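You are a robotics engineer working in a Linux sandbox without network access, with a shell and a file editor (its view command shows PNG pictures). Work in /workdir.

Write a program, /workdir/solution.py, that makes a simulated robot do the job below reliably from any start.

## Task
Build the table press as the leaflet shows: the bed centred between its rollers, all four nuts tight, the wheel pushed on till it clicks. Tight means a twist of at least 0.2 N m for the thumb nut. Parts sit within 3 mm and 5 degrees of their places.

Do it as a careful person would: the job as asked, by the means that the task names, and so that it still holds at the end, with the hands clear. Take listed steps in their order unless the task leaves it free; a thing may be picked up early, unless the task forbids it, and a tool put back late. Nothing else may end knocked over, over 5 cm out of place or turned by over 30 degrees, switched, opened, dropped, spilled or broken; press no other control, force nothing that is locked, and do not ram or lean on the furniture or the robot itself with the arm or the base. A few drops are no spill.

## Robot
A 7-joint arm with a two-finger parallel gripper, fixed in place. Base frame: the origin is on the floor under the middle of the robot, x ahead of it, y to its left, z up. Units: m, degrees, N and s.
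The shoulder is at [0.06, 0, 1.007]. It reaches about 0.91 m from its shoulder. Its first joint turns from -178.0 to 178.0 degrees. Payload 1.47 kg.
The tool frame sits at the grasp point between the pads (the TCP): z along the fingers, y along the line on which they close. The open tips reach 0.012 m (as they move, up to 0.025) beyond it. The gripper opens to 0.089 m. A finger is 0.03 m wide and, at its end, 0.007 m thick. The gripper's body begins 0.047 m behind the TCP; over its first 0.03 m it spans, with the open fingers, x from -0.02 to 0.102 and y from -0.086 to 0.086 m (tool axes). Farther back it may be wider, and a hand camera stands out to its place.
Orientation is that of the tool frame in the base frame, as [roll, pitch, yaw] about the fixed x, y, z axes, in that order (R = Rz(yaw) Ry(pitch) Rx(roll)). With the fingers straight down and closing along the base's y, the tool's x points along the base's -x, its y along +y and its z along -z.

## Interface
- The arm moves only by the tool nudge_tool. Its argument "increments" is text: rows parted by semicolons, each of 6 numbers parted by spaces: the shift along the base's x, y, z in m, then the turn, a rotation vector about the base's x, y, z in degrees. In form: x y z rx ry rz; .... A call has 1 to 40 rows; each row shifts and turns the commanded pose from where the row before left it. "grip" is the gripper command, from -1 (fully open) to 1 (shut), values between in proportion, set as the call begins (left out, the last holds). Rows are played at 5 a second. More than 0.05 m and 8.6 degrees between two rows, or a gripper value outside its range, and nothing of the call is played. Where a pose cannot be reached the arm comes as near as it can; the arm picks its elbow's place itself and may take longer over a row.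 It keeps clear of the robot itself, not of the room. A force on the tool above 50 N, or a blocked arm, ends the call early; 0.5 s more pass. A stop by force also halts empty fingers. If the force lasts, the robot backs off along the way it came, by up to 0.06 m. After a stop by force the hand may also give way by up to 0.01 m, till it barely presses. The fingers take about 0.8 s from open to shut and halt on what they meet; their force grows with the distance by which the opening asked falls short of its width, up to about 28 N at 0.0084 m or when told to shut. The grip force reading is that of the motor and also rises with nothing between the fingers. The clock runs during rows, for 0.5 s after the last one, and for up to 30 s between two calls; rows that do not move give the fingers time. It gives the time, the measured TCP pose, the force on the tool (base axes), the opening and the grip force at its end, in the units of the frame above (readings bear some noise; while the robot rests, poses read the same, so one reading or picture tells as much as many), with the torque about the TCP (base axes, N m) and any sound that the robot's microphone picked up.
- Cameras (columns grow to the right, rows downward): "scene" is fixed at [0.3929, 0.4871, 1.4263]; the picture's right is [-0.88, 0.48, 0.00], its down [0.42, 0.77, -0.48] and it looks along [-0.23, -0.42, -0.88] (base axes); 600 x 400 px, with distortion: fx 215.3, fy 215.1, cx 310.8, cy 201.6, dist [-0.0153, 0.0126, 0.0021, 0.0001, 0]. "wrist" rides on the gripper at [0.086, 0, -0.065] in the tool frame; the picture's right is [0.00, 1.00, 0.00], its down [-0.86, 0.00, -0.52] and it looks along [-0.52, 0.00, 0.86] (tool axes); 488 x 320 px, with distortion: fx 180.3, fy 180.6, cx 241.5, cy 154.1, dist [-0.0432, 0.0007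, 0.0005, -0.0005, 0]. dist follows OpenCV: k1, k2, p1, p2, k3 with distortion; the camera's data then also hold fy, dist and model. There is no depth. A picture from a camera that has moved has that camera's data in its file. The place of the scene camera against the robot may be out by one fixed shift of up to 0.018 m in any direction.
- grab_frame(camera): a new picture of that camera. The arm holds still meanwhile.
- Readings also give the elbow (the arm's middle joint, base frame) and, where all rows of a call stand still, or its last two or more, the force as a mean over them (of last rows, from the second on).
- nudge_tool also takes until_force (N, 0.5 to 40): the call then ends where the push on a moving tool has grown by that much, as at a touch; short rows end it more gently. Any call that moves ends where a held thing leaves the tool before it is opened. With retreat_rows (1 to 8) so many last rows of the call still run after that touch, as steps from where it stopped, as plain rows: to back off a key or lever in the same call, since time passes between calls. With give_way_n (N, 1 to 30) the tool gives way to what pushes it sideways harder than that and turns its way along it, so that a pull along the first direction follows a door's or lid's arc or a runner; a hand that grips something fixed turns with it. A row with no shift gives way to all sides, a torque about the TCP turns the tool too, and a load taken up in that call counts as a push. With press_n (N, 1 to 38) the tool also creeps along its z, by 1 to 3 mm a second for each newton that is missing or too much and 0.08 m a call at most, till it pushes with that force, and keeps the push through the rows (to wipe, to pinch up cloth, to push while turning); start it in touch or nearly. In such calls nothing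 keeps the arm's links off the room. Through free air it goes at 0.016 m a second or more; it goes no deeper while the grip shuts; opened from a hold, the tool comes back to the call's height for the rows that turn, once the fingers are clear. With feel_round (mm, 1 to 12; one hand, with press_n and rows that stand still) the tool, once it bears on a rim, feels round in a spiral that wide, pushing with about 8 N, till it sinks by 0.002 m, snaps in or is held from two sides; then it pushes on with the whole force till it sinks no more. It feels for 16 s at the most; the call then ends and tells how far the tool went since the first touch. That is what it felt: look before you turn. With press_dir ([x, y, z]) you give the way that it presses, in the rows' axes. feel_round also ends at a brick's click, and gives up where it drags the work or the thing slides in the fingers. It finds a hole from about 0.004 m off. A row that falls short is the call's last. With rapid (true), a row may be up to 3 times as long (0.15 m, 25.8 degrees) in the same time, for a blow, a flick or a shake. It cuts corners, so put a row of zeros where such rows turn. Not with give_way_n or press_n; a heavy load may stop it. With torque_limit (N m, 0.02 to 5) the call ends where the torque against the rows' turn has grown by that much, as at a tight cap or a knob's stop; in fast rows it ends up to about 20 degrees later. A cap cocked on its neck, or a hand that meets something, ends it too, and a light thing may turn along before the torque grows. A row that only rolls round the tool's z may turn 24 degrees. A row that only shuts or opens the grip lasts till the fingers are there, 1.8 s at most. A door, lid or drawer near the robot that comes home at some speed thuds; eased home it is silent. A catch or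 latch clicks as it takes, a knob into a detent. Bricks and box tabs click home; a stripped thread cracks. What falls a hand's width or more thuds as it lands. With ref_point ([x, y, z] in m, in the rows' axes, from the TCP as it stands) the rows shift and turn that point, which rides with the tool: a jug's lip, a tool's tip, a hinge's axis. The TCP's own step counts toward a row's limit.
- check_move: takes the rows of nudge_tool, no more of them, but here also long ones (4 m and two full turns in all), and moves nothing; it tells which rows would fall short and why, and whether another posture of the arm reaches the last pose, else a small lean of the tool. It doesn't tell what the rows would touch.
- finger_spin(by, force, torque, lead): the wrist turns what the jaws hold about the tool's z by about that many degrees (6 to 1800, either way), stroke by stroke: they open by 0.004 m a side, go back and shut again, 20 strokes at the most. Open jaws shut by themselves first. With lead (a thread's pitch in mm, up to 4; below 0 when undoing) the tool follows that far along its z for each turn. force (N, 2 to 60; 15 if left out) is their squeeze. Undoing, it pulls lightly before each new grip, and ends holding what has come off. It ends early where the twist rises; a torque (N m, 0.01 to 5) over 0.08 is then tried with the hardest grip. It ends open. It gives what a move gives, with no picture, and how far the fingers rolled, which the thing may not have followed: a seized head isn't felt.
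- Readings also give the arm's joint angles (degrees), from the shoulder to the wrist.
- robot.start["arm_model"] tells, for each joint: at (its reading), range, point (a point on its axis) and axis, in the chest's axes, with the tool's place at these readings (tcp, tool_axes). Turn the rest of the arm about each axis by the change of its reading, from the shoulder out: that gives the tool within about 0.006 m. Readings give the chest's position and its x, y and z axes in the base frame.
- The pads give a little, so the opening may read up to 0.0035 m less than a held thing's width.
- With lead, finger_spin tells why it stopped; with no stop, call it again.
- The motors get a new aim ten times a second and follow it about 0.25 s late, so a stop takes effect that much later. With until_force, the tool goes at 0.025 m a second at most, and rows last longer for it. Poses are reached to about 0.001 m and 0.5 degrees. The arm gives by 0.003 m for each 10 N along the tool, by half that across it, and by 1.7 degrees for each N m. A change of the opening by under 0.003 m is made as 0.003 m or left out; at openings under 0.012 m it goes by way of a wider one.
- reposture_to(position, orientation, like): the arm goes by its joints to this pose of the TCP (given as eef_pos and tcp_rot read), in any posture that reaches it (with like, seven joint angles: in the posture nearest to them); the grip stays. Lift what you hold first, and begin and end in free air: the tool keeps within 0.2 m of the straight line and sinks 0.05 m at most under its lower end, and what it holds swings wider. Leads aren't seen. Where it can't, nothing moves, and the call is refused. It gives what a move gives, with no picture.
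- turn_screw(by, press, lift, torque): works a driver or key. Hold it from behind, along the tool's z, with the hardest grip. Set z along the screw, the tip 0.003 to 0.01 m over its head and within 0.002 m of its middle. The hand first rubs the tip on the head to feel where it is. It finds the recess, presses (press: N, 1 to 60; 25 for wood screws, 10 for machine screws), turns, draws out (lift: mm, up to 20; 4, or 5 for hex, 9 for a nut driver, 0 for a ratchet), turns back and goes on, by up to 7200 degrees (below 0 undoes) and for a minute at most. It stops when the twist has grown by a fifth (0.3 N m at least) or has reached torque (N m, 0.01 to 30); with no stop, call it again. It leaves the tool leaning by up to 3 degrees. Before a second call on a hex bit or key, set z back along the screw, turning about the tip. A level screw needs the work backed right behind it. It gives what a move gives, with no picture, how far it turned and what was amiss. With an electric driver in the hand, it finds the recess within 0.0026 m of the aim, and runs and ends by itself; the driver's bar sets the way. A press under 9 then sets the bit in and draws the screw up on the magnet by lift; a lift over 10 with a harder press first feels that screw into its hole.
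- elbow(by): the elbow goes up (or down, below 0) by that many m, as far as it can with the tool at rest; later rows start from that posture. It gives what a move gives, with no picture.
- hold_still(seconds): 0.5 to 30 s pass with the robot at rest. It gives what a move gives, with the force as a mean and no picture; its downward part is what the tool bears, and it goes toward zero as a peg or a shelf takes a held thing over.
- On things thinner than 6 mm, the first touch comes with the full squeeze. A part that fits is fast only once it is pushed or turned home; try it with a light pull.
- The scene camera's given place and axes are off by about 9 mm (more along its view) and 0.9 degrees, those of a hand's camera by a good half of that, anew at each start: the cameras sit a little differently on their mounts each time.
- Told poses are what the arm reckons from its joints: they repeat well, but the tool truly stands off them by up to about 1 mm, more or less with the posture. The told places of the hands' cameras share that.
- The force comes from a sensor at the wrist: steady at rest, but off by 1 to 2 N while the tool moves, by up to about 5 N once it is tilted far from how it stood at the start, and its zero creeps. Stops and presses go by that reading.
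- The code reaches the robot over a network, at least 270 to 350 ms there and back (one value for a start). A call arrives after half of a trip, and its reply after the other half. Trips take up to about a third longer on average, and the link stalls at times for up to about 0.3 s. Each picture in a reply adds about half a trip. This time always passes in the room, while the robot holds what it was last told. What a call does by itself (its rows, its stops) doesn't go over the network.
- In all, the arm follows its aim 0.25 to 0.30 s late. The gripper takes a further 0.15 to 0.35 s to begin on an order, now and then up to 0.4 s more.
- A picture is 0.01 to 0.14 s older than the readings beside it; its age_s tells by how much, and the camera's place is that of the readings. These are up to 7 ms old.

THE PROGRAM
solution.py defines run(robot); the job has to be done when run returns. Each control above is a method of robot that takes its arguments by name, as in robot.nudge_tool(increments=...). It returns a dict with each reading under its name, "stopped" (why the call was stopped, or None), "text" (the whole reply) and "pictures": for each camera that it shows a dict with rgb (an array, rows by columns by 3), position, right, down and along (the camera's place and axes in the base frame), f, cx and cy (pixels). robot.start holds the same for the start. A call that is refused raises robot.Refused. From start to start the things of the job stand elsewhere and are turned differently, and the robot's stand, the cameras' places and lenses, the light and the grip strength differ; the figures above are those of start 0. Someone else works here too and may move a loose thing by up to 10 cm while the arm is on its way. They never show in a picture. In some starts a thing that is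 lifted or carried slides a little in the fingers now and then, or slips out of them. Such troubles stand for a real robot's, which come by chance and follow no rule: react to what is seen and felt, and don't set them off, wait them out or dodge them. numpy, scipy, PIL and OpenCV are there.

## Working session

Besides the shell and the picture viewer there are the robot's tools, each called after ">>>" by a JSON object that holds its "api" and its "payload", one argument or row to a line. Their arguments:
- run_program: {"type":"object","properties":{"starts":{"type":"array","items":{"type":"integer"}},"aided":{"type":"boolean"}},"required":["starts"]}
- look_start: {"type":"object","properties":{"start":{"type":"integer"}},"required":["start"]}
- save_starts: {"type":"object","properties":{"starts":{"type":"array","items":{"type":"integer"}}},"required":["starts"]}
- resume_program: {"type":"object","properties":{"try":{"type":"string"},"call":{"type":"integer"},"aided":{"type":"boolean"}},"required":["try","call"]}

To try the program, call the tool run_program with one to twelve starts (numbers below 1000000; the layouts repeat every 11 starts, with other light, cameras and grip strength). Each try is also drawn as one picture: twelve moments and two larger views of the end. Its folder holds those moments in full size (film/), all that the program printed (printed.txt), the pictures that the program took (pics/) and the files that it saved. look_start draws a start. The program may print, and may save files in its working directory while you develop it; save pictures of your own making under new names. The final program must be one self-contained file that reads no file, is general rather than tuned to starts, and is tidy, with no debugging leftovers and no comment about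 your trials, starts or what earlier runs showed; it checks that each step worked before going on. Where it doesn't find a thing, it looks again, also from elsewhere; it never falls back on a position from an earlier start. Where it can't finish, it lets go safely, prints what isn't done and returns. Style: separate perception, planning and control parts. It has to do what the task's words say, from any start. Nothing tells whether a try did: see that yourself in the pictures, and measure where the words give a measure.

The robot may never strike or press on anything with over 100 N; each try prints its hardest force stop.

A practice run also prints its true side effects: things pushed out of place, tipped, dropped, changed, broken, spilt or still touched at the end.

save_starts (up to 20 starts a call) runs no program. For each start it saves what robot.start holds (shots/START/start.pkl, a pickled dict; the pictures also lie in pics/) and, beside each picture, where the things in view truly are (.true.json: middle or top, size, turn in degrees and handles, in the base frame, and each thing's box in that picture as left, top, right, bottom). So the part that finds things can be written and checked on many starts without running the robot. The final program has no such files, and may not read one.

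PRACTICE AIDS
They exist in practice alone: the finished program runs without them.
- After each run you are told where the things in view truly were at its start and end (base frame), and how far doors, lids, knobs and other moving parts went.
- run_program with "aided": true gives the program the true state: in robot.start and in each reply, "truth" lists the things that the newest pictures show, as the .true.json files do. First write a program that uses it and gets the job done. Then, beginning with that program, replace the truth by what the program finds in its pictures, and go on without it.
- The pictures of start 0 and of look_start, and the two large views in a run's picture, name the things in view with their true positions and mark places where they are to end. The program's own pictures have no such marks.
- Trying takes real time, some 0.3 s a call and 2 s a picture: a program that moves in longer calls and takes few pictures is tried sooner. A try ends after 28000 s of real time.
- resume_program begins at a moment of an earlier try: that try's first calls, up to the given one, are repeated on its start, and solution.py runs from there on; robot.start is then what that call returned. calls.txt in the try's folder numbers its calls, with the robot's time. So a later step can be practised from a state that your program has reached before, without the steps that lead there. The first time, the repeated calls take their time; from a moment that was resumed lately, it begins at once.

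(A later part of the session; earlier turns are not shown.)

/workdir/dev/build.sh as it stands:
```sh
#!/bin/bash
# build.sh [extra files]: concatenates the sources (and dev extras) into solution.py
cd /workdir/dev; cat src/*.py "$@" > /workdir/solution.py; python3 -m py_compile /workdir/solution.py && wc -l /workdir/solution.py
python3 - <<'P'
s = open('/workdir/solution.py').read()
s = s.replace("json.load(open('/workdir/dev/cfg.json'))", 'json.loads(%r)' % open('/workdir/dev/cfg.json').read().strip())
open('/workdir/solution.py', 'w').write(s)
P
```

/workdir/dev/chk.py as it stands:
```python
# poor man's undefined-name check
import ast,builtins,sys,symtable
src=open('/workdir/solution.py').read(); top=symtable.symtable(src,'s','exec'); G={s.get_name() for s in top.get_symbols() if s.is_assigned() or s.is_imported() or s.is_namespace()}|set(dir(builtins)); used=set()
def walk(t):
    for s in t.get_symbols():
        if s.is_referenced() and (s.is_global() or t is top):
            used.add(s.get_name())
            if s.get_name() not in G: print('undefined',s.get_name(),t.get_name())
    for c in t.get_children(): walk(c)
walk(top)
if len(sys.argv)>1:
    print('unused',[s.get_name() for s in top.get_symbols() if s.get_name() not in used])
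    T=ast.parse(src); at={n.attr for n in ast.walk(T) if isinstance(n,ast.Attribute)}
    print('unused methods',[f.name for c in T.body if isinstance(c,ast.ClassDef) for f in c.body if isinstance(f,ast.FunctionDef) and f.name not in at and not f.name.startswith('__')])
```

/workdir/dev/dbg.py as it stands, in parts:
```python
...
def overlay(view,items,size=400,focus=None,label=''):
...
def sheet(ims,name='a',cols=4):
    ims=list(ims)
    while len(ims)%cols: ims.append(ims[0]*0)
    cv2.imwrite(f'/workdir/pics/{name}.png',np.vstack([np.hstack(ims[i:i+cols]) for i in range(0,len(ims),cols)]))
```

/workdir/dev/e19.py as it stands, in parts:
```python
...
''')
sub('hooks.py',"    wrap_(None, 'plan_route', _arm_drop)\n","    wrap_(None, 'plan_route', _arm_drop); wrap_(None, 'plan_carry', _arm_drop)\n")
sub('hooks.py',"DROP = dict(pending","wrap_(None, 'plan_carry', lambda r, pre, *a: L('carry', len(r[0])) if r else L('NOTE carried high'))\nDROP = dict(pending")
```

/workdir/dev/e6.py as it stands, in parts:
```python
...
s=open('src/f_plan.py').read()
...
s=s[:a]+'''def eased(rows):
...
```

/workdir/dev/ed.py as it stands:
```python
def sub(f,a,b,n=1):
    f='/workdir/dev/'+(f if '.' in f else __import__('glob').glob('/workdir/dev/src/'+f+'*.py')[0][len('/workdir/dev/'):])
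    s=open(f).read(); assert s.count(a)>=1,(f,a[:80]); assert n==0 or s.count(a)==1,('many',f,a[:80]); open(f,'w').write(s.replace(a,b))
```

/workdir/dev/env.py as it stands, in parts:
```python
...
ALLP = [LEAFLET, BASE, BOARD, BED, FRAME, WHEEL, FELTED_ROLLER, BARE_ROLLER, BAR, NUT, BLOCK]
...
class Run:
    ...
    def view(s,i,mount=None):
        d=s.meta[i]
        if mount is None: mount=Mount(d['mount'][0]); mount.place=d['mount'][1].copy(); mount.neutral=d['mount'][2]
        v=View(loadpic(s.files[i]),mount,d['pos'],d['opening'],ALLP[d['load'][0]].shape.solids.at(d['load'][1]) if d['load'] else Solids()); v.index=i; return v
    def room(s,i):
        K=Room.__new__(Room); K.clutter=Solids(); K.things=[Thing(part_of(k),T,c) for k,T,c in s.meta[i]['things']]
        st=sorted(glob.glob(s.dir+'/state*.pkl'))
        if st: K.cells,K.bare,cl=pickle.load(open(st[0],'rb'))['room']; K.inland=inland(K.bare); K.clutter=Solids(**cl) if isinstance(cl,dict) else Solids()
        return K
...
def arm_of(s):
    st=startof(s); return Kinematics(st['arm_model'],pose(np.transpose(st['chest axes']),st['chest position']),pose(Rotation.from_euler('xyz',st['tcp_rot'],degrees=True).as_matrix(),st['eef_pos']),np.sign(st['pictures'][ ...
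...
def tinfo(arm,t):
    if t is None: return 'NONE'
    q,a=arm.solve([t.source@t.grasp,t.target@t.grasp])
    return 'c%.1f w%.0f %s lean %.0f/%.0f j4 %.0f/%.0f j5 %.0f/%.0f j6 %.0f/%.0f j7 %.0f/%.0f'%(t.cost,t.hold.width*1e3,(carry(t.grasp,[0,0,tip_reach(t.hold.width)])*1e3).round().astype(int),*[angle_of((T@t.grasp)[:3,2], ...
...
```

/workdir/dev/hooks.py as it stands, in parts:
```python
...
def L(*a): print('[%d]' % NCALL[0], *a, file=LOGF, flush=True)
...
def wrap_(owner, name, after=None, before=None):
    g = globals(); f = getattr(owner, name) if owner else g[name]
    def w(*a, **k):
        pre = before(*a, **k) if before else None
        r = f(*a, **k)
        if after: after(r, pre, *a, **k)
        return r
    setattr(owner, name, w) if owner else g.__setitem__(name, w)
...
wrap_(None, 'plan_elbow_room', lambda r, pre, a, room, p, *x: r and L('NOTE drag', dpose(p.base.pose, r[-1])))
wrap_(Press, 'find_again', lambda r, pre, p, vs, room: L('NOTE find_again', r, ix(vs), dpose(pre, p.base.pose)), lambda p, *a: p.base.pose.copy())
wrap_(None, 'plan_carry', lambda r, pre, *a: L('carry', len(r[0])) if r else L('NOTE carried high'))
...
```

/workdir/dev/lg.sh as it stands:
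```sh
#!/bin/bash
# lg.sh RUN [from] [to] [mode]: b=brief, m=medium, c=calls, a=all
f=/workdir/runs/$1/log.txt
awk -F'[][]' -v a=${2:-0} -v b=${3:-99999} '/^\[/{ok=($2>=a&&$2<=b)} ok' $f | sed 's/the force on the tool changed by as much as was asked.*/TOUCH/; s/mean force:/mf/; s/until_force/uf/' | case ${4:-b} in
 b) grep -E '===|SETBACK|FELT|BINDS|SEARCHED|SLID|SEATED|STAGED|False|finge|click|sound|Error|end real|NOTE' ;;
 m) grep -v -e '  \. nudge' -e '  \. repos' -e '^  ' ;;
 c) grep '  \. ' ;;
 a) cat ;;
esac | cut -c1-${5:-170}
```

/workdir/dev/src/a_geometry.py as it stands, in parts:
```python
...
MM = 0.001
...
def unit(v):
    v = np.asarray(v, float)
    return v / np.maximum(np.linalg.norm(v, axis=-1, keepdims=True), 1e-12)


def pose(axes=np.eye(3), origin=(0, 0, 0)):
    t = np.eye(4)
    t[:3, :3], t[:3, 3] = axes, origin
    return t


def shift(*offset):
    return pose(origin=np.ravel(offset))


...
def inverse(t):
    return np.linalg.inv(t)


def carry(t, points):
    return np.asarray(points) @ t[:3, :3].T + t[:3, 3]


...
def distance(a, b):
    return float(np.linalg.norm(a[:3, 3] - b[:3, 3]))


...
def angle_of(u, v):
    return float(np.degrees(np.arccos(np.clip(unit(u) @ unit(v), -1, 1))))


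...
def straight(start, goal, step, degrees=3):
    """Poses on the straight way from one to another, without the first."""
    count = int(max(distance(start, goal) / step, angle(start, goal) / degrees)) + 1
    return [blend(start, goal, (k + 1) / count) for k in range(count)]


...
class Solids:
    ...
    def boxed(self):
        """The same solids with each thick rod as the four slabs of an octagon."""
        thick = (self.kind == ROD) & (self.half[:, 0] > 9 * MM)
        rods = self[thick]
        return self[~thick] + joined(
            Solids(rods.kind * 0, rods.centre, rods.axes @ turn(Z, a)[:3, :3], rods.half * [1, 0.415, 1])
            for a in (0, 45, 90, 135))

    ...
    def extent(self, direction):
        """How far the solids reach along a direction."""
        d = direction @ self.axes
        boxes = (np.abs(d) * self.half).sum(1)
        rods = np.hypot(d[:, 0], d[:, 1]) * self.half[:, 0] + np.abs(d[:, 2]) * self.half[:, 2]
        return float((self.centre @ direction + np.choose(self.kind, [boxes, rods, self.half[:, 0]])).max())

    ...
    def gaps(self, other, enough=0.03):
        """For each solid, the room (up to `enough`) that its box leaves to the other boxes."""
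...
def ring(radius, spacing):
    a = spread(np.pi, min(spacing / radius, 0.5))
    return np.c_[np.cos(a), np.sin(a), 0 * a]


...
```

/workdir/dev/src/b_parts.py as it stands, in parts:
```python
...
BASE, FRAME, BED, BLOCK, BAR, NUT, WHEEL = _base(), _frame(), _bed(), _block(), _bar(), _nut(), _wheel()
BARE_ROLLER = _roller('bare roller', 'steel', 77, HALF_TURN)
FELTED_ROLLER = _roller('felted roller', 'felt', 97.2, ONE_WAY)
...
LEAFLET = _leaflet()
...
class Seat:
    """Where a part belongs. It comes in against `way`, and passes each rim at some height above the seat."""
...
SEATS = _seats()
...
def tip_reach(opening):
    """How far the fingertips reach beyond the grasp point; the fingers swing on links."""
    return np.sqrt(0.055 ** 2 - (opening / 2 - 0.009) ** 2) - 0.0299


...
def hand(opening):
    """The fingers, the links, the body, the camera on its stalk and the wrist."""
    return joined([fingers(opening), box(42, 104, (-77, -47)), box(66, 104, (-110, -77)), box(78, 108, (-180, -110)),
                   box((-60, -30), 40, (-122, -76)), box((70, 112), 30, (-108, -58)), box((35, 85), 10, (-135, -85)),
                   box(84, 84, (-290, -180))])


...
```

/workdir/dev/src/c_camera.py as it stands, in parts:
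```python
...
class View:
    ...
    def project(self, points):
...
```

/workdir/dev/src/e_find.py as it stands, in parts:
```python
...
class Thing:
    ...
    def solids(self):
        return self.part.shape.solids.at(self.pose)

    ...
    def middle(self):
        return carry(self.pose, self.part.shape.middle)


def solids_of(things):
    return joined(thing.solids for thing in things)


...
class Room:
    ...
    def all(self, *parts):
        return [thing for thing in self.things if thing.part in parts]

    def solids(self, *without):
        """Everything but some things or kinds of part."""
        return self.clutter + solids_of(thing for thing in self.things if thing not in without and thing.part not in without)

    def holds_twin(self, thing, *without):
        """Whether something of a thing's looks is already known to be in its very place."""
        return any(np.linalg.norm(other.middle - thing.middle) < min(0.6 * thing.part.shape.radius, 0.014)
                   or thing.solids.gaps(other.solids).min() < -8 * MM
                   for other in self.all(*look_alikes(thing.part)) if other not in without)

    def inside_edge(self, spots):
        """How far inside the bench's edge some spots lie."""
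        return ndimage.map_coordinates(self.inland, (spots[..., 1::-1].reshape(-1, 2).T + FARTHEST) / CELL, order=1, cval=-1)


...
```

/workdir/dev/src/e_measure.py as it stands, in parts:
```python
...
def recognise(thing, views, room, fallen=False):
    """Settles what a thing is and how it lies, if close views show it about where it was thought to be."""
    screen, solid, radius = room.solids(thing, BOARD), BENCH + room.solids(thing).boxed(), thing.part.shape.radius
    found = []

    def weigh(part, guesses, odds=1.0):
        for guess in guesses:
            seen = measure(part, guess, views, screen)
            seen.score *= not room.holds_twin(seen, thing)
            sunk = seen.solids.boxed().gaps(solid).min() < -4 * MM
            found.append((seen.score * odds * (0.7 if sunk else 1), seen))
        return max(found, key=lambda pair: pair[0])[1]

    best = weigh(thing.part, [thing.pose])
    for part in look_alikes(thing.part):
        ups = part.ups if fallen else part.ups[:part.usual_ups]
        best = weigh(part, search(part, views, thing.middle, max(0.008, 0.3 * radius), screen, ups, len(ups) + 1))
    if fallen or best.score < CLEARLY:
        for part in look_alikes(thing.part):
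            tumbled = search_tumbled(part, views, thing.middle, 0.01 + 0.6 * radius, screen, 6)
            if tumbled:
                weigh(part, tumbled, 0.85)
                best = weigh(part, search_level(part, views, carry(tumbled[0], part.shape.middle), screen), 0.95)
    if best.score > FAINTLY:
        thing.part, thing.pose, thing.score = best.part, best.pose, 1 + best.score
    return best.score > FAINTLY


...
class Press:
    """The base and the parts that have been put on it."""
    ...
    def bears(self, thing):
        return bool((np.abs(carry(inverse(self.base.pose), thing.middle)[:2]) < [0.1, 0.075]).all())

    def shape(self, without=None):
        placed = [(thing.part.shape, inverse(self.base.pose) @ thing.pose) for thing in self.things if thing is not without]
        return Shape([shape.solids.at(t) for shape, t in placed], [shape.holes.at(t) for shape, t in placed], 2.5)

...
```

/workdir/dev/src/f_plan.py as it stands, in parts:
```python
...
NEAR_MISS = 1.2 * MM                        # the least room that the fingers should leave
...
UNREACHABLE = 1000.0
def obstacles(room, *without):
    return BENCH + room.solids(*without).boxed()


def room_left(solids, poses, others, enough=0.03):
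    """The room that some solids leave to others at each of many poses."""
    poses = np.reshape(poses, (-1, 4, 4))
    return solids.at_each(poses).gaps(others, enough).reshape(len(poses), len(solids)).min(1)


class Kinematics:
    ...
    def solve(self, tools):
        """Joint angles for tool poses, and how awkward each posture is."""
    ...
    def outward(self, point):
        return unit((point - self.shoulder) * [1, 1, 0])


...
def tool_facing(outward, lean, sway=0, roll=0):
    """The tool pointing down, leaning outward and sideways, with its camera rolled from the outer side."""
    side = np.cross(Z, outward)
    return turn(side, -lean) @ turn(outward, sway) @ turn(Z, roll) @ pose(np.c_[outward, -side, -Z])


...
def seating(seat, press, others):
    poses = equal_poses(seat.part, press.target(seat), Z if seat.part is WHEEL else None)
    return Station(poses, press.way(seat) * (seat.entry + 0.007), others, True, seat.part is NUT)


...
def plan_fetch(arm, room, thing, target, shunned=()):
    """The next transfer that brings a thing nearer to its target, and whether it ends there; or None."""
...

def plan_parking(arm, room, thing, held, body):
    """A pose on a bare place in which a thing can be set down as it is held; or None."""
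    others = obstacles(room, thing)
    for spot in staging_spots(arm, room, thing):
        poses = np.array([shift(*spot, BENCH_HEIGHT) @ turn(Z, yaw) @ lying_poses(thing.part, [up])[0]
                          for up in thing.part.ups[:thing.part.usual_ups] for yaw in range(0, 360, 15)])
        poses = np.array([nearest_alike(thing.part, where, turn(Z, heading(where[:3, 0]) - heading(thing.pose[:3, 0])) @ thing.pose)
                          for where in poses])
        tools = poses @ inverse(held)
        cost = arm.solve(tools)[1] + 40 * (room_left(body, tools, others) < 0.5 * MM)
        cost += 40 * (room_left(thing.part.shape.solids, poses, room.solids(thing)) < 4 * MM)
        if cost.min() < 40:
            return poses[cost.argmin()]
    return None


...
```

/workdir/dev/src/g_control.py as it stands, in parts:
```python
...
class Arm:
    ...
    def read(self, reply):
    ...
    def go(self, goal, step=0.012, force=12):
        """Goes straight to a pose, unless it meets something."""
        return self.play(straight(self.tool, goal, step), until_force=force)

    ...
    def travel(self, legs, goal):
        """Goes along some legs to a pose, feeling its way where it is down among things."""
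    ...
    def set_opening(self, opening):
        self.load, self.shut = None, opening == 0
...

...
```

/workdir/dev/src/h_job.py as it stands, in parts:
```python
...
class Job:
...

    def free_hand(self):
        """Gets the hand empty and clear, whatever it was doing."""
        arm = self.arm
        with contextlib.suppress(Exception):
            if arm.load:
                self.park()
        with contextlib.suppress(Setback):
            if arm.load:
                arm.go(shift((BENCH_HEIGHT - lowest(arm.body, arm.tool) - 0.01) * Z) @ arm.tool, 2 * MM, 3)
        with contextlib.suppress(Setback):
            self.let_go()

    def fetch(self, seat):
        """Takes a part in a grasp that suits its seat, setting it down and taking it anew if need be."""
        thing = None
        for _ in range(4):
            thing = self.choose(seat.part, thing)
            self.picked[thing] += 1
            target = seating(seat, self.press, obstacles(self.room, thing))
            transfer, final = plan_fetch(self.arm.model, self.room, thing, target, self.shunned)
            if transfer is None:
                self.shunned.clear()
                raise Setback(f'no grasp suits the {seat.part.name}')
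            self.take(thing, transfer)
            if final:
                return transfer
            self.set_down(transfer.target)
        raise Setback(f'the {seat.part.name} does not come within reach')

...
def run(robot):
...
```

```bash
cd /workdir/dev; for d in ../runs/02[34]_*; do grep -H "no grasp suits" $d/log.txt | sed 's/.*runs.//; s/.log.txt//' | awk '{k=$1; sub(/:.*/,"",k); n=$NF; if(!(k n in s)){s[k n]=1; print}}'; done; cat dbg.py | head -50; sed -n 262,290p src/f_plan.py; grep -n "def \|^class " src/a_geometry.py src/e_find.py
```

```text
023_start1:[1060] SETBACK no grasp suits the bearing block
023_start1:[1700] SETBACK no grasp suits the thumb nut
023_start3:[927] SETBACK no grasp suits the bridge bar
023_start7:[147] SETBACK no grasp suits the side frame
024_start10:[811] SETBACK no grasp suits the bridge bar
024_start23:[784] SETBACK no grasp suits the bridge bar
024_start8:[434] SETBACK no grasp suits the felted roller
024_start9:[312] SETBACK no grasp suits the bare roller
024_start9:[540] SETBACK no grasp suits the bearing block
import glob,json,sys,os,time,pickle
np.set_printoptions(precision=4,suppress=True,linewidth=170)
def loadpic(f):
    d=json.load(open(f.replace('.png','.json'))); d['rgb']=cv2.imread(f)[:,:,::-1].copy(); return d
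def wristfiles(run): return sorted(glob.glob(glob.glob(f'/workdir/runs/{run}')[0]+'/pics/*wrist.png'))
def startof(s): return pickle.load(open(f'/workdir/shots/{s%11}/start.pkl','rb'))
def told_mount(start):
    return inverse(pose(Rotation.from_euler('xyz',start['tcp_rot'],degrees=True).as_matrix(),start['eef_pos']))@camera_pose(start['pictures']['wrist'])
def overlay(view,items,size=400,focus=None,label=''):
    pts=[]
    for shape,T in items:
        p=shape.seen_lines(carry(inverse(T),view.eye))[0]; pts.append(view.project(carry(T,p)))
    u=pts[0] if focus is None else focus; u=u[view.inside(u,0)]
    if len(u)==0: u=np.array([[0,0],[487,319.]])
    c=(u.min(0)+u.max(0))/2; w=(u.max(0)-u.min(0)).max()*1.15+12; s=size/w
    M=np.array([[s,0,size/2-s*c[0]],[0,s,size/2-s*c[1]]])
    im=cv2.warpAffine((255*(view.rgb/255)**0.7).astype(np.uint8)[:,:,::-1],M,(size,size),flags=cv2.INTER_CUBIC)
    for k,u in enumerate(pts):
        for q in u@M[:,:2].T+M[:,2]:
            if np.abs(q).max()<2000: cv2.circle(im,(int(q[0]*8),int(q[1]*8)),8,[(255,0,255),(255,255,0),(0,255,255)][min(k,2)],-1,cv2.LINE_AA,3)
    cv2.putText(im,label,(4,16),0,0.5,(0,255,255),1); return im
def sheet(ims,name='a',cols=4):
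    ims=list(ims)
    while len(ims)%cols: ims.append(ims[0]*0)
    cv2.imwrite(f'/workdir/pics/{name}.png',np.vstack([np.hstack(ims[i:i+cols]) for i in range(0,len(ims),cols)]))
    hold: Hold
    tools: np.ndarray
    shallow: np.ndarray         # a cost for a short bite
    lever: np.ndarray           # from the middle of the contact to the middle of the part
    span: np.ndarray            # of the contact

    def shallowest(self):
        """The grasp in the middle of the family, with the shortest bite."""
        axes = self.tools[0, :3, :3]
        places = self.tools[:, :3, 3] @ axes
        return pose(axes, axes @ [*places[:, :2].mean(0), places[:, 2].min()])


def opened(width, gap=4 * MM):
    return round(min(width + 2 * gap, WIDEST), 4)


def going_in(tools):
    """Poses along the hand's straight way in to each of some grasps."""
    return np.array([tools @ shift(0, 0, -back) for back in (0, 0.012, 0.03, BACK_OFF)])


@functools.lru_cache(None)
def grasp_families(part):
    families, own = [], part.shape.solids.boxed()
    for hold, side, slant in itertools.product(part.holds, SIDES, np.arange(0, 360, 7.5 if part in (WHEEL, BLOCK) else 15)):
        ahead = turn(hold.axis, slant)[:3, :3] @ (X if hold.axis[2] else -Z)
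        axes = np.c_[np.cross(side * hold.axis, ahead), side * hold.axis, ahead]
src/a_geometry.py:32:def unit(v):
src/a_geometry.py:37:def pose(axes=np.eye(3), origin=(0, 0, 0)):
src/a_geometry.py:43:def shift(*offset):
src/a_geometry.py:47:def turn(axis, degrees, about=(0, 0, 0)):
src/a_geometry.py:52:def inverse(t):
src/a_geometry.py:56:def carry(t, points):
src/a_geometry.py:60:def rotation_vector(axes):
src/a_geometry.py:64:def twist(step, about=(0, 0, 0)):
src/a_geometry.py:69:def distance(a, b):
src/a_geometry.py:73:def angle(a, b):
src/a_geometry.py:77:def angle_of(u, v):
src/a_geometry.py:81:def aligning(u, v, about=(0, 0, 0)):
src/a_geometry.py:89:def blend(a, b, share):
src/a_geometry.py:94:def straight(start, goal, step, degrees=3):
src/a_geometry.py:100:def heading(v):
src/a_geometry.py:104:def batches(rows, size=4000):
src/a_geometry.py:108:def wrap(degrees):
src/a_geometry.py:115:class Solids:
src/a_geometry.py:118:    def __init__(self, kind=(), centre=(), axes=(), half=()):
src/a_geometry.py:124:    def __len__(self):
src/a_geometry.py:127:    def __getitem__(self, which):
src/a_geometry.py:130:    def __add__(self, other):
src/a_geometry.py:133:    def at(self, t):
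src/a_geometry.py:136:    def at_each(self, poses):
src/a_geometry.py:141:    def boxed(self):
src/a_geometry.py:149:    def grown(self, by):
src/a_geometry.py:152:    def extent(self, direction):
src/a_geometry.py:159:    def cross(self, starts, ends):
src/a_geometry.py:180:    def hide(self, points, eye):
src/a_geometry.py:184:    def contain(self, points):
src/a_geometry.py:187:    def gaps(self, other, enough=0.03):
src/a_geometry.py:209:def joined(sets):
src/a_geometry.py:214:def box(x, y, z):
src/a_geometry.py:220:def rod(start, end, diameter):
src/a_geometry.py:227:def ball(centre, diameter):
src/a_geometry.py:231:def spread(half, spacing):
src/a_geometry.py:237:def ring(radius, spacing):
src/a_geometry.py:242:class Shape:
src/a_geometry.py:245:    def __init__(self, solids, holes=(), spacing=2):
src/a_geometry.py:258:    def _creases(self, solid, hollow=False):
src/a_geometry.py:274:    def lines(self, eye):
src/a_geometry.py:303:    def seen_lines(self, eye):
src/e_find.py:10:class Thing:
src/e_find.py:17:    def solids(self):
src/e_find.py:21:    def middle(self):
src/e_find.py:25:def solids_of(things):
src/e_find.py:29:def grid_round(spot, radius):
src/e_find.py:34:def at_height(grid, height):
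src/e_find.py:39:def colour_map(views, colour, cells, screen, doubt=0.3):
src/e_find.py:51:def inland(bare):
src/e_find.py:57:class Room:
src/e_find.py:60:    def __init__(self, views, things=()):
src/e_find.py:68:    def all(self, *parts):
src/e_find.py:71:    def solids(self, *without):
src/e_find.py:75:    def holds_twin(self, thing, *without):
src/e_find.py:81:    def inside_edge(self, spots):
src/e_find.py:86:def colour_response(part, views, grid, room, up):
src/e_find.py:106:def colour_spots(part, views, spot, radius, room, ups):
src/e_find.py:118:def lattice(solids, share):
src/e_find.py:124:def colour_share(part, where, views, screen):
src/e_find.py:137:def views_of(point, views, screen, most=4):
src/e_find.py:144:def best_match(part, views, spot, window, screen, ups=None, keep=3):
src/e_find.py:153:def find(parts, count, views, spot, radius, room, any_way_up=False):
src/e_find.py:173:class ColourCloud:
src/e_find.py:176:    def __init__(self, colour, views, spot, radius, screen):
src/e_find.py:184:    def at(self, points):
src/e_find.py:188:def fill_colours(part, views, spot, radius, screen, count=2500):
src/e_find.py:197:    def merits(turns, places):
src/e_find.py:198:        def mean(cloud, points):
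src/e_find.py:218:def search_tumbled(part, views, spot, radius, screen, keep):
src/e_find.py:225:def search_level(part, views, middle, screen):
```

```bash
cd /workdir/dev; sed -n 108,240p src/a_geometry.py; sed -n 1,85p src/e_find.py; cat > t50.py <<'E'
from env import *
CASES=[('023_start1',1060,BLOCK),('023_start1',1700,NUT),('023_start3',927,BAR),('023_start7',147,FRAME),('024_start10',811,BAR),('024_start23',784,BAR),('024_start8',434,FELTED_ROLLER),('024_start9',312,BARE_ROLLER),('024_start9',540,BLOCK)]
def case(run,call,part):
    R=Run(run); e=[e for e in R.events if e[0]=='rec' and R.meta[e[1][-1]]['call']<=call and ALLP[e[2][0][0]] is part][-1]
    i=min(k for k,m in enumerate(R.meta) if m['call']>call); K=R.room(i); T=e[2][0][1]
    thing=min(K.all(part),key=lambda t:distance(t.pose,T)); thing.pose=T
    arm=arm_of(int(run.split('start')[1]))
    return R,e,K,thing,arm
if __name__=='__main__':
    ims=[]
    for c in CASES:
        R,e,K,t,arm=case(*c); b=K.all(BASE)[0]
        print(c[:2],t.part.name,(t.middle*1e3).round(),'in base',(carry(inverse(b.pose),t.middle)*1e3).round(),'up',t.pose[2,:3].round(2),[(o.part.name,round(t.solids.gaps(o.solids).min()*1e3)) for o in K.things if o is not t and t.solids.gaps(o.solids).min()<0.015])
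        v=R.view(e[1][1]); u=v.project(t.middle[None]+0.07*np.array([[1,1,0],[-1,-1,0],[1,-1,0],[-1,1,0]]))
        ims.append(overlay(v,[(t.part.shape,t.pose)],330,u,label=c[0]+' '+t.part.name))
    sheet(ims,cols=5)
E
python3 t50.py
```

```text
def wrap(degrees):
    return (degrees + 180) % 360 - 180


BOX, ROD, BALL = range(3)


class Solids:
    """A set of boxes, rods (along their own z) and balls."""

    def __init__(self, kind=(), centre=(), axes=(), half=()):
        self.kind = np.array(kind, int)
        self.centre = np.reshape(centre, (-1, 3))
        self.axes = np.reshape(axes, (-1, 3, 3))
        self.half = np.reshape(half, (-1, 3))

    def __len__(self):
        return len(self.kind)

    def __getitem__(self, which):
        return Solids(self.kind[which], self.centre[which], self.axes[which], self.half[which])

    def __add__(self, other):
        return joined([self, other])

    def at(self, t):
        return Solids(self.kind, carry(t, self.centre), t[:3, :3] @ self.axes, self.half)

    def at_each(self, poses):
        centres = np.einsum('pij,sj->psi', poses[:, :3, :3], self.centre) + poses[:, None, :3, 3]
        count = len(poses)
        return Solids(np.tile(self.kind, count), centres, poses[:, None, :3, :3] @ self.axes, np.tile(self.half, (count, 1)))

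    def boxed(self):
        """The same solids with each thick rod as the four slabs of an octagon."""
        thick = (self.kind == ROD) & (self.half[:, 0] > 9 * MM)
        rods = self[thick]
        return self[~thick] + joined(
            Solids(rods.kind * 0, rods.centre, rods.axes @ turn(Z, a)[:3, :3], rods.half * [1, 0.415, 1])
            for a in (0, 45, 90, 135))

    def grown(self, by):
        return Solids(self.kind, self.centre, self.axes, self.half + by)

    def extent(self, direction):
        """How far the solids reach along a direction."""
        d = direction @ self.axes
        boxes = (np.abs(d) * self.half).sum(1)
        rods = np.hypot(d[:, 0], d[:, 1]) * self.half[:, 0] + np.abs(d[:, 2]) * self.half[:, 2]
        return float((self.centre @ direction + np.choose(self.kind, [boxes, rods, self.half[:, 0]])).max())

    def cross(self, starts, ends):
        """Which segments (rows) pass through which solids (columns)."""
        ways, centres = ends - starts, self.centre.T
        ahead = ways @ centres - (ways * starts).sum(1)[:, None]
        length = (ways * ways).sum(1)[:, None] + 1e-30
        share = np.clip(ahead / length, 0, 1)
        apart = (starts * starts).sum(1)[:, None] - 2 * starts @ centres + (centres * centres).sum(0)
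        crossed = apart - share * (2 * ahead - share * length) < (self.half * self.half).sum(1)
        i, j = np.nonzero(crossed)
        axes, half, kind = self.axes[j], self.half[j].T, self.kind[j]
        o, d = (np.einsum('ni,nij->jn', v, axes) for v in (starts[i] - self.centre[j], ways[i]))
        d = np.where(np.abs(d) < 1e-12, 1e-12, d)
        a, b = (-half - o) / d, (half - o) / d
        enter, leave = np.minimum(a, b).max(0, initial=0), np.maximum(a, b).min(0, initial=1)
        curved = np.array([kind != BOX, kind != BOX, kind == BALL])
        dd, od, oo = ((u * v * curved).sum(0) for u, v in ((d, d), (o, d), (o, o)))
        span = np.sqrt(np.maximum(od ** 2 - dd * (oo - half[0] ** 2), 0))
        within = np.maximum(enter * dd, -od - span) < np.minimum(leave * dd, -od + span)
        crossed[i, j] = np.where(kind == BOX, enter < leave, within)
        return crossed

    def hide(self, points, eye):
        """Which points can't be seen from the eye."""
        return np.concatenate([self.cross(batch, eye).any(1) for batch in batches(points)])

    def contain(self, points):
        return np.concatenate([self.cross(batch, batch + 1e-7).any(1) for batch in batches(points)])

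    def gaps(self, other, enough=0.03):
        """For each solid, the room (up to `enough`) that its box leaves to the other boxes."""
        local = (self.centre @ np.hstack([*other.axes, np.zeros((3, 0))])).reshape(len(self), len(other), 3)
        outside = np.maximum(np.abs(local - np.einsum('bi,bij->bj', other.centre, other.axes)) - other.half, 0)
        near = (np.linalg.norm(self.half, axis=1) + enough) ** 2
        i, j = np.nonzero(np.einsum('abj,abj->ab', outside, outside) < near[:, None])
        r = np.swapaxes(self.axes[i], 1, 2) @ other.axes[j]
        t = np.einsum('nji,nj->ni', self.axes[i], other.centre[j] - self.centre[i])
        q, a, b = np.abs(r), self.half[i], other.half[j]
        own_faces = np.abs(t) - a - np.einsum('nik,nk->ni', q, b)
        other_faces = np.abs(np.einsum('ni,nik->nk', t, r)) - b - np.einsum('nik,ni->nk', q, a)
        u, v = [1, 2, 0], [2, 0, 1]
        edges = (np.abs(t[:, v, None] * r[:, u] - t[:, u, None] * r[:, v])
                 - a[:, u, None] * q[:, v] - a[:, v, None] * q[:, u]
                 - b[:, None, u] * q[:, :, v] - b[:, None, v] * q[:, :, u])
        sine = np.sqrt(np.maximum(1 - r * r, 0))
        edges = np.where(sine > 0.01, edges / np.maximum(sine, 0.01), -1).reshape(-1, 9)
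        room = np.full(len(self), float(enough))
        np.minimum.at(room, i, np.hstack([own_faces, other_faces, edges]).max(1))
        return room


def joined(sets):
    sets = [Solids(), *sets]
    return Solids(*(np.concatenate([getattr(s, name) for s in sets]) for name in ('kind', 'centre', 'axes', 'half')))


def box(x, y, z):
    """A box from three spans in mm; a single number is a width about zero."""
    spans = np.array([(-s / 2, s / 2) if np.isscalar(s) else s for s in (x, y, z)], float) * MM
    return Solids([BOX], spans.mean(1), np.eye(3), np.abs(spans[:, 1] - spans[:, 0]) / 2)


def rod(start, end, diameter):
    """A rod between two points, in mm."""
    start, end = np.array(start) * MM, np.array(end) * MM
    half = [diameter * MM / 2, diameter * MM / 2, np.linalg.norm(end - start) / 2]
    return Solids([ROD], (start + end) / 2, aligning(Z, end - start)[:3, :3], half)


def ball(centre, diameter):
    return Solids([BALL], np.array(centre) * MM, np.eye(3), [diameter * MM / 2] * 3)


def spread(half, spacing):
    """Evenly spread places from -half to half, without the ends."""
    count = max(1, int(2 * half / spacing + 0.37))
    return ((np.arange(count) + 0.5) / count * 2 - 1) * half


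def ring(radius, spacing):
    a = spread(np.pi, min(spacing / radius, 0.5))
    return np.c_[np.cos(a), np.sin(a), 0 * a]



# ---- finding parts by colour ----

CELL = 0.004
FARTHEST = 0.98


@dataclass(eq=False)
class Thing:
    """A part in the room."""
    part: Part
    pose: np.ndarray
    score: float = 0.0

    @property
    def solids(self):
        return self.part.shape.solids.at(self.pose)

    @property
    def middle(self):
        return carry(self.pose, self.part.shape.middle)


def solids_of(things):
    return joined(thing.solids for thing in things)


def grid_round(spot, radius):
    steps = np.arange(-radius, radius + CELL, CELL)
    return np.stack(np.meshgrid(spot[0] + steps, spot[1] + steps), -1)


def at_height(grid, height):
    """The places of a grid, in one row, at a height over the bench."""
    return np.c_[grid.reshape(-1, 2), np.full(grid[..., 0].size, BENCH_HEIGHT + height)]


def colour_map(views, colour, cells, screen, doubt=0.3):
    """For places in the room, how far the views that show them agree on a colour."""
    total, count = np.zeros(len(cells)), np.zeros(len(cells))
    for view in views:
        pixels = view.project(cells)
        seen = np.flatnonzero(view.past_hand(pixels))
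        seen = seen[~screen.hide(cells[seen], view.eye)]
        total[seen] += view.likeness(colour, pixels[seen])
        count[seen] += 1
    return total / (count + doubt)


def inland(bare):
    """How far each cell lies inside the outline of the bare ones, or below zero outside it."""
    top = cv2.fillConvexPoly(np.zeros(bare.shape, np.uint8), cv2.convexHull(np.argwhere(bare)[:, ::-1].astype(np.int32)), 1)
    return CELL * (ndimage.distance_transform_edt(top) - ndimage.distance_transform_edt(1 - top))


class Room:
    """The bench top as the views show it, and the things found on it."""

    def __init__(self, views, things=()):
        self.things, self.clutter, self.cells = list(things), Solids(), grid_round((0, 0), FARTHEST)
        agreed = colour_map(views, 'bench', at_height(self.cells, 0), Solids()).reshape(self.cells.shape[:2])
        top = cv2.morphologyEx((agreed > 0.3).astype(np.uint8), cv2.MORPH_OPEN, np.ones((5, 5)))
        labels = cv2.connectedComponents(cv2.dilate(top, np.ones((17, 17))))[1]
        self.bare = (top > 0) & (labels == np.bincount(labels[top > 0], minlength=1).argmax())
        self.inland = inland(self.bare)

    def all(self, *parts):
        return [thing for thing in self.things if thing.part in parts]

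    def solids(self, *without):
        """Everything but some things or kinds of part."""
        return self.clutter + solids_of(thing for thing in self.things if thing not in without and thing.part not in without)

    def holds_twin(self, thing, *without):
        """Whether something of a thing's looks is already known to be in its very place."""
        return any(np.linalg.norm(other.middle - thing.middle) < min(0.6 * thing.part.shape.radius, 0.014)
                   or thing.solids.gaps(other.solids).min() < -8 * MM
                   for other in self.all(*look_alikes(thing.part)) if other not in without)

    def inside_edge(self, spots):
        """How far inside the bench's edge some spots lie."""
        return ndimage.map_coordinates(self.inland, (spots[..., 1::-1].reshape(-1, 2).T + FARTHEST) / CELL, order=1, cval=-1)


('023_start1', 1060) bearing block [746.  89. 783.] in base [-109.  392.   40.] up [-0.98 -0.17 -0.11] []
('023_start1', 1700) thumb nut [339. 267. 808.] in base [ 34. -28.  69.] up [ 0.04 -0.01 -1.  ] [('bed', 0), ('side frame', 7), ('bare roller', 7), ('felted roller', -6)]
('023_start3', 927) bridge bar [403. 327. 767.] in base [ 1. 63. 27.] up [-0.35 -0.01  0.94] [('base', -3), ('side frame', 4), ('side frame', 3), ('bed', 13)]
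('023_start7', 147) side frame [121. 884. 753.] in base [-66. 598.  14.] up [-0.98  0.01 -0.2 ] []
('024_start10', 811) bridge bar [357. 354. 748.] in base [-101.  -49.    9.] up [ 1. -0. -0.] [('base', 3), ('board', 5), ('side frame', 13)]
('024_start23', 784) bridge bar [301. 177. 748.] in base [127.   5.   9.] up [ 1. -0. -0.] []
('024_start8', 434) felted roller [587. 546. 748.] in base [-144.  -16.    8.] up [0. 0. 1.] [('leaflet', -16)]
('024_start9', 312) bare roller [524. 183. 764.] in base [ 80. 264.  25.] up [ 0. -0.  1.] [('board', -1), ('felted roller', 0)]
('024_start9', 540) bearing block [484. 345. 751.] in base [ 21. 107.  11.] up [-0.  1.  0.] []
```

View /workdir/pics/a.png

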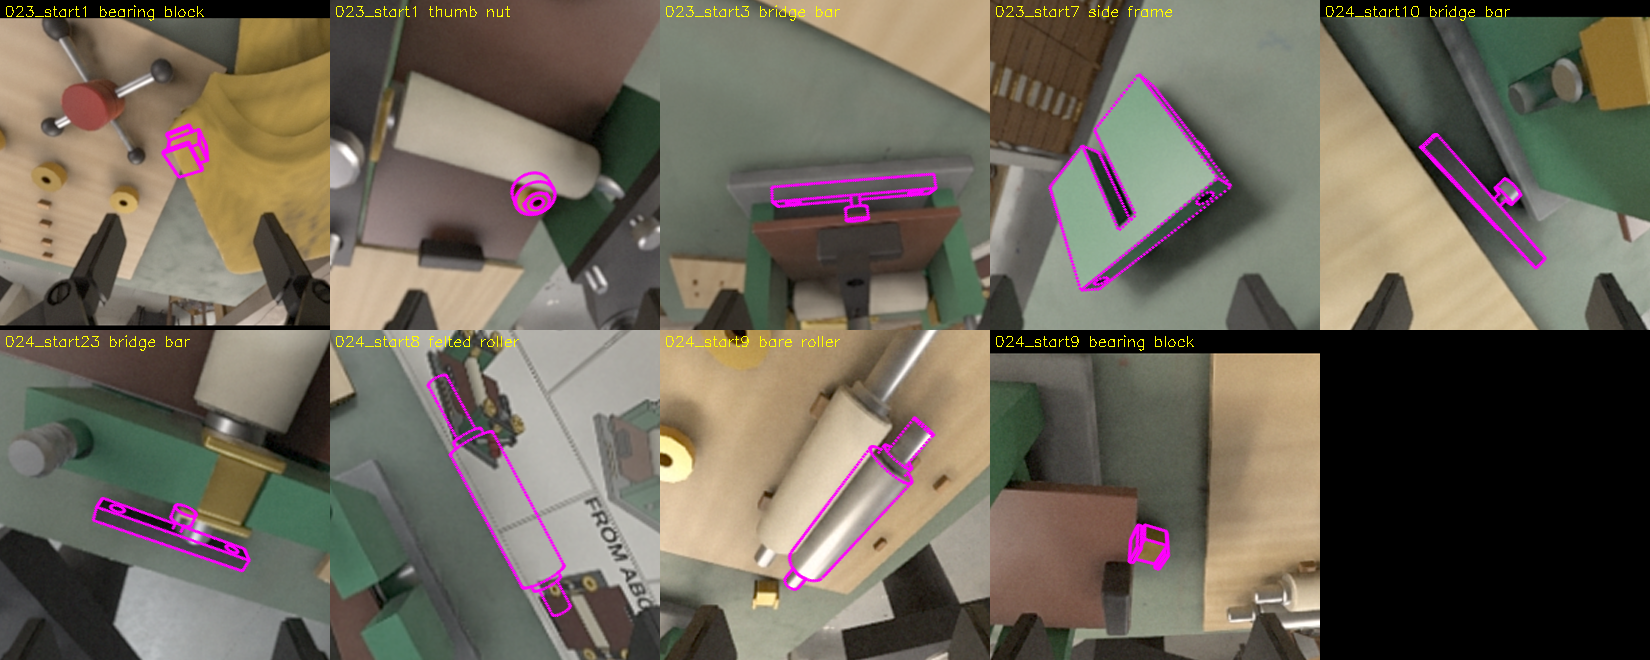

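```bash
cd /workdir/dev; ./lg.sh 024_start8 395 440 m 230 | head -30; cat > t51.py <<'E'
from t50 import *
exec(open('/workdir/dev/shove.py').read())
for c in CASES:
    R,e,K,t,arm=case(*c); b=K.all(BASE)[0]; t0=time.time(); r=plan_shove(arm,K,t); dt=time.time()-t0
    if r is None: print(c[:2],t.part.name,'NONE %.1fs'%dt); continue
    tool,push=r; t.pose=shift(push)@t.pose
    P=Press(b); seat=[s for s in SEATS if s.part is t.part][0]; seat=Seat(seat.part,seat.place,seat.rims)
    others=obstacles(K,t,*[o for o in K.things if P.bears(o) and o.part is t.part])
    tr,fin=plan_fetch(arm,K,t,seating(seat,P,others))
    print(c[:2],t.part.name,'push in base',(push@b.pose[:3,:3]*1e3).round(),'lean %.0f'%angle_of(tool[:3,2],-Z),'%.1fs'%dt,'then',fin,tinfo(arm,tr))
E
cat > shove.py <<'E'
def plan_shove(arm, room, thing):
    """For a thing that no grasp suits: from where the shut fingers can push it into the open, and the push; or None."""
    others, solids, middle = obstacles(room, thing), thing.solids.boxed(), thing.middle
    tall = others[others.centre[:, 2] > middle[2] - 4 * MM]
    turns = np.array([tool_facing(arm.outward(middle), *angles) @ shift(0, 0, -tip_reach(0))
                      for angles in itertools.product((-40, -20, 0, 20, 40, 55), (-40, -20, 0, 20, 40), range(-120, 121, 30))])

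    def openness(push):
        return min(room_left(solids, shift(push), tall, 0.07)[0], room.inside_edge(middle + push)[0] - thing.part.shape.radius)

    for push in sorted((far * way for far in (0.04, 0.07) for way in ring(1, 0.26)), key=openness, reverse=True):
        way, steps = unit(push), straight(pose(), shift(push), 0.01)
        if openness(push) < openness(0 * Z) + 5 * MM or room_left(solids, shift(3 * MM * Z) @ steps, others).min() < -1 * MM:
            continue
        tools = shift(middle - way * (solids.extent(-way) + middle @ way + 0.018)) @ turns
        cost = arm.solve(tools)[1] + UNREACHABLE * (room_left(hand(0), tools, solids) < 1 * MM)
        for step in (pose(), *steps, shift(0.03 * Z)):
            good = cost < UNREACHABLE
            if good.any():
                cost[good] += UNREACHABLE * (room_left(hand(0), step @ tools[good], others, 0.005) < NEAR_MISS)
        if cost.min() < UNREACHABLE:
            return tools[cost.argmin()], push
    return None
E
python3 t51.py
```

```text
[395] held v121 sup 0.72 n 173  d [ 0.21 -0.12 -0.22] [-0.    0.32  0.1 ]
[395] carry 58
[396] NOTE DROP felted roller at [498. 224. 852.] in base [149. 143. 113.]
[399] SETBACK the felted roller slipped out of the fingers
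[412] sightings v122,123,124,125,126 [496.37 241.28 740.  ] 0.16 0.20 [525 461 940] | 0.18 [316 163 939] | 0.17 [495 454 869]
[421] recognise felted roller True v127,128,129,130 score 0.35 at [587.61 546.77 744.06] up [ 0.01 -0.    1.  ] moved [  62.24   85.55 -195.99] TRUE d[ -88 -116   34] tilt 90
[421] SEARCHED felted roller -> felted roller [587.61 546.77 744.06] up [ 0.01 -0.    1.  ] score 0.35 TRUE d[ -88 -116   34] tilt 90
[425] follow v131,132 True [ 0.25 -0.2  -0.09 -0.11 -0.12 -0.01] z 739.5
[434] recognise felted roller True v133,134,135 score 0.33 at [587.21 545.8  748.23] up [0. 0. 1.] moved [-0.4  -0.97  4.17] TRUE d[ -87 -115   30] tilt 90
[434] plan felted roller STAGED None 6.1s
[434] SETBACK no grasp suits the felted roller
[439] follow v136,137 True [ 0.28 -0.04  0.34 -0.   -0.07 -0.02] z 739.9
('023_start1', 1060) bearing block NONE 0.1s
('023_start1', 1700) thumb nut NONE 0.7s
('023_start3', 927) bridge bar NONE 1.5s
('023_start7', 147) side frame push in base [69.  8.  0.] lean 40 0.6s then False NONE
('024_start10', 811) bridge bar push in base [  8. -70.   0.] lean 20 0.1s then False c1.2 w26 [ 5 -3 13] lean 0/0 j4 146/66 j5 0/0 j6 26/58 j7 -9/18
('024_start23', 784) bridge bar push in base [-13.  38.   0.] lean 20 0.1s then False c12.1 w26 [  1 -12  13] lean 15/15 j4 152/105 j5 25/-12 j6 35/25 j7 -135/30
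('024_start8', 434) felted roller NONE 0.1s
('024_start9', 312) bare roller push in base [-3. 70.  0.] lean 0 0.1s then True c1.4 w32 [ 2  0 -6] lean 15/15 j4 105/77 j5 15/4 j6 54/72 j7 41/12
('024_start9', 540) bearing block push in base [-39.   8.  -0.] lean 44 0.3s then False NONE
```

```bash
cd /workdir/dev; python3 - <<'E'
from ed import sub
sub('f_', '''def plan_parking(arm, room, thing, held, body):''', '''def plan_shove(arm, room, thing):
    """For a thing that no grasp suits: from where the shut fingers can push it into the open, and the push; or None."""
    others, solids, middle = obstacles(room, thing), thing.solids.boxed(), thing.middle
    tall = others[others.centre[:, 2] > middle[2] - 4 * MM]
    hands = np.array([tool_facing(arm.outward(middle), *angles) @ shift(0, 0, -tip_reach(0))
                      for angles in itertools.product((-40, -20, 0, 20, 40, 55), range(-40, 41, 20), range(-120, 121, 30))])

    def openness(push):
        within_reach = 0.3 - abs(np.linalg.norm((middle + push - arm.shoulder)[:2]) - 0.52)
        inland = room.inside_edge(middle + push)[0] - thing.part.shape.radius
        return min(room_left(solids, shift(push), tall, 0.07)[0], within_reach, inland)

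    snug = min(room_left(solids, shift(3 * MM * Z), others)[0], 0) - 1 * MM
    for push in sorted((far * way for far in (0.04, 0.07) for way in ring(1, 0.26)), key=openness, reverse=True):
        way, steps = unit(push), straight(pose(), shift(push), 0.01)
        if openness(push) > openness(0 * Z) + 3 * MM and room_left(solids, shift(3 * MM * Z) @ steps, others).min() > snug:
            tools = shift(middle - way * (solids.extent(-way) + middle @ way + 0.018)) @ hands
            tools = tools[room_left(hand(0), tools, solids, 0.005) > NEAR_MISS]
            for step in (pose(), shift(0.03 * Z), *steps):
                tools = tools[room_left(hand(0), step @ tools, others, 0.005) > NEAR_MISS] if len(tools) else tools
            if len(tools) and arm.solve(tools)[1].min() < UNREACHABLE:
                return tools[arm.solve(tools)[1].argmin()], push
    return None


def plan_parking(arm, room, thing, held, body):''')
sub('h_', '''    def free_hand(self):''', '''    def shove(self, thing):
        """Pushes a thing that lies too snugly to be grasped into the open."""
        arm, plan = self.arm, plan_shove(self.arm.model, self.room, thing)
        if plan:
            tool, push = plan
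            arm.set_opening(0)
            self.travel(shift(0.03 * Z) @ tool)
            if arm.go(tool, 2 * MM, 4):
                arm.go(shift(push + 0.01 * unit(push)) @ tool, 3 * MM, 10)
                thing.pose = shift(push * min(distance(tool, arm.tool) / np.linalg.norm(push), 1)) @ thing.pose
                arm.go(shift(-5 * MM * unit(push)) @ arm.tool)

    def free_hand(self):''')
sub('h_', '''            if transfer is None:
                self.shunned.clear()
''', '''            if transfer is None:
                if not self.shunned:
                    self.shove(thing)
                self.shunned.clear()
''')
sub('e_m', '''            seen.score *= not room.holds_twin(seen, thing)
''', '''            seen.score *= not room.holds_twin(seen, thing) and seen.solids.gaps(leaflet).min() > -8 * MM
''')
sub('e_m', '''    found = []

    def weigh(''', '''    found, leaflet = [], solids_of(room.all(LEAFLET))      # its drawings may pass for parts

    def weigh(''')
sub('hooks.py', '''wrap_(Press, 'find_again',''', '''wrap_(None, 'plan_shove', lambda r, pre, a, room, t: L('NOTE shove', t.part.name, r and ((r[1] * 1e3).round(), 'lean %.0f' % angle_of(r[0][:3, 2], -Z))))
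wrap_(Press, 'find_again',''')
E
sed -i "s#^exec(open('/workdir/dev/shove.py').read())##" t51.py; python3 t51.py; ls ../runs/024_start9/state*; ./lg.sh 024_start9 255 315 m 200 | head -20
```

```text
('023_start1', 1060) bearing block NONE 0.1s
('023_start1', 1700) thumb nut NONE 0.4s
('023_start3', 927) bridge bar NONE 0.9s
('023_start7', 147) side frame NONE 1.4s
('024_start10', 811) bridge bar push in base [  8. -70.   0.] lean 20 0.1s then False c1.2 w26 [ 5 -3 13] lean 0/0 j4 146/66 j5 0/0 j6 26/58 j7 -9/18
('024_start23', 784) bridge bar push in base [-13.  38.   0.] lean 20 0.1s then False c12.1 w26 [  1 -12  13] lean 15/15 j4 152/105 j5 25/-12 j6 35/25 j7 -135/30
('024_start8', 434) felted roller NONE 0.7s
('024_start9', 312) bare roller push in base [-3. 70.  0.] lean 0 0.1s then True c1.4 w32 [ 2  0 -6] lean 15/15 j4 105/77 j5 15/4 j6 54/72 j7 41/12
('024_start9', 540) bearing block push in base [-39.   8.  -0.] lean 44 0.2s then False NONE
../runs/024_start9/state0.pkl
../runs/024_start9/state1.pkl
../runs/024_start9/state10.pkl
../runs/024_start9/state11.pkl
../runs/024_start9/state12.pkl
../runs/024_start9/state2.pkl
../runs/024_start9/state3.pkl
../runs/024_start9/state4.pkl
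../runs/024_start9/state5.pkl
../runs/024_start9/state6.pkl
../runs/024_start9/state7.pkl
../runs/024_start9/state8.pkl
../runs/024_start9/state9.pkl
[257] follow v74,75 True [-0.23  0.31 -0.4   0.15  0.   -0.07] z 739.6
[257] refine side frame v74,75 sup 0.80 off [0.23 0.21 0.6 ] -> [0.07 0.04 0.61] ang 0.2
[257] refine side frame v74,75 sup 0.80 off [0.23 0.21 1.01] -> [0.06 0.04 0.63] ang 0.2
[257] SEATED side frame [0.1 0.  0.6] ang 0.2
[257] === seat 2 bare roller real 854s cpu 147s
[265] recognise bare roller True v76,77,78 score 0.54 at [513.77 142.98 763.9 ] up [ 0.   -0.09  1.  ] moved [-0.79 -0.57 -1.75] TRUE d[-1  0  0] tilt 90
[265] plan bare roller final cost 1.3 w32 tip [-0.  0.  8.] lean 10/0 2.5s
[268] still_there v79 [-0.26 -0.03 -0.01  0.    0.2  -0.02]
[274] held v80 sup 0.55 n 155  d [0.41 0.06 0.67] [-0.   -0.04 -0.01]
[274] carry 54
[275] NOTE DROP bare roller at [520. 167. 806.] in base [ 93. 274.  66.]
[278] SETBACK the bare roller slipped out of the fingers
[291] sightings v81,82,83,84,85 [520.55 183.27 740.  ] 0.16 0.55 [525 184 763] | 0.50 [525 183 763] | 0.30 [528 190 769] | 0.25 [522 188 770] | 0.25 [541 173 767]
[299] recognise bare roller True v86,87,88,89 score 0.59 at [524.53 182.56 763.82] up [0.   0.03 1.  ] moved [-0.95 -1.49  0.8 ] TRUE d[-1 -1  0] tilt 90
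[299] recognise felted roller True v86,87,88,89 score 0.59 at [567.94 188.86 763.82] up [-0.01  0.09  1.  ] moved [ 0.55  0.54 -0.79] TRUE d[0 0 0] tilt 90
[299] SEARCHED bare roller -> bare roller [524.53 182.56 763.82] up [0.   0.03 1.  ] score 0.59 TRUE d[-1 -1  0] tilt 90
[305] follow v90,91 True [-0.07 -0.22  0.21 -0.08  0.13 -0.05] z 739.9
[312] recognise bare roller True v92,93,94 score 0.58 at [524.25 182.82 763.81] up [ 0. -0.  1.] moved [-0.29  0.25 -0.02] TRUE d[ 0 -1  0] tilt 90
[312] plan bare roller STAGED None 17.5s
[312] SETBACK no grasp suits the bare roller
```

```bash
cd /workdir/dev; echo '{"resume": "/workdir/runs/024_start9/state2.pkl", "stop": 3}' > cfg.json; ./build.sh hooks.py; python3 chk.py
```

```text
2732 /workdir/solution.py
```

>>> {"api": "resume_program", "payload": {
  "try": "024_start9",
  "call": 312
}}

```text
start 9: the program ran to its end; ended at 1239 s after 56 calls; force stops 0; side effects: none; picture: runs/029_start9/film.png
truly, at the start (base frame, m): press base middle [0.44, 0.444, 0.805], turned -145.0 degrees; side frame middle [0.1, 0.587, 0.793], turned -39.0 degrees; side frame middle [0.107, 0.747, 0.785], turned 109.0 degrees; bare roller middle [0.513, 0.142, 0.764], turned 48.0 degrees; felted roller middle [0.568, 0.188, 0.764], turned 48.0 degrees; press bed middle [0.247, 0.602, 0.772], turned -45.0 degrees; bearing block middle [0.44, 0.266, 0.751], turned -115.0 degrees; bridge bar middle [0.213, 0.44, 0.761], turned 146.0 degrees; bearing block middle [0.643, 0.383, 0.759], turned -146.0 degrees; bridge bar middle [0.37, 0.584, 0.761], turned -45.0 degrees; thumb nut middle [0.642, 0.323, 0.755], turned -42.0 degrees; thumb nut middle [0.592, 0.267, 0.755], turned -42.0 degrees; thumb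 nut middle [0.636, 0.212, 0.755], turned -42.0 degrees; thumb nut middle [0.688, 0.165, 0.755], turned -42.0 degrees; star wheel middle [0.718, 0.251, 0.765], turned -42.0 degrees; roller board middle [0.605, 0.215, 0.747], turned -42.0 degrees
truly, at the end (base frame, m): press base middle [0.44, 0.444, 0.805], turned -145.0 degrees; side frame middle [0.491, 0.479, 0.801], turned -145.0 degrees; side frame middle [0.39, 0.41, 0.801], turned 35.0 degrees; bare roller middle [0.441, 0.444, 0.778], turned -56.0 degrees; felted roller middle [0.568, 0.189, 0.764], turned -132.0 degrees; press bed middle [0.246, 0.602, 0.772], turned -45.0 degrees; bearing block middle [0.44, 0.266, 0.751], turned -115.0 degrees; bridge bar middle [0.213, 0.44, 0.761], turned 146.0 degrees; bearing block middle [0.642, 0.383, 0.759], turned -146.0 degrees; bridge bar middle [0.37, 0.584, 0.761], turned -45.0 degrees; thumb nut middle [0.642, 0.323, 0.755], turned -42.0 degrees; thumb nut middle [0.592, 0.267, 0.755], turned -42.0 degrees; thumb nut middle [0.636, 0.212, 0.755], turned -42.0 degrees; thumb nut middle [0.688, 0.165, 0.755], turned -42.0 degrees; star wheel middle [0.718, 0.251, 0.765], turned -42.0 degrees; press leaflet middle [0.613, 0.62, 0.873], turned -44.0 degrees
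Setback: no grasp suits the bare roller.
```

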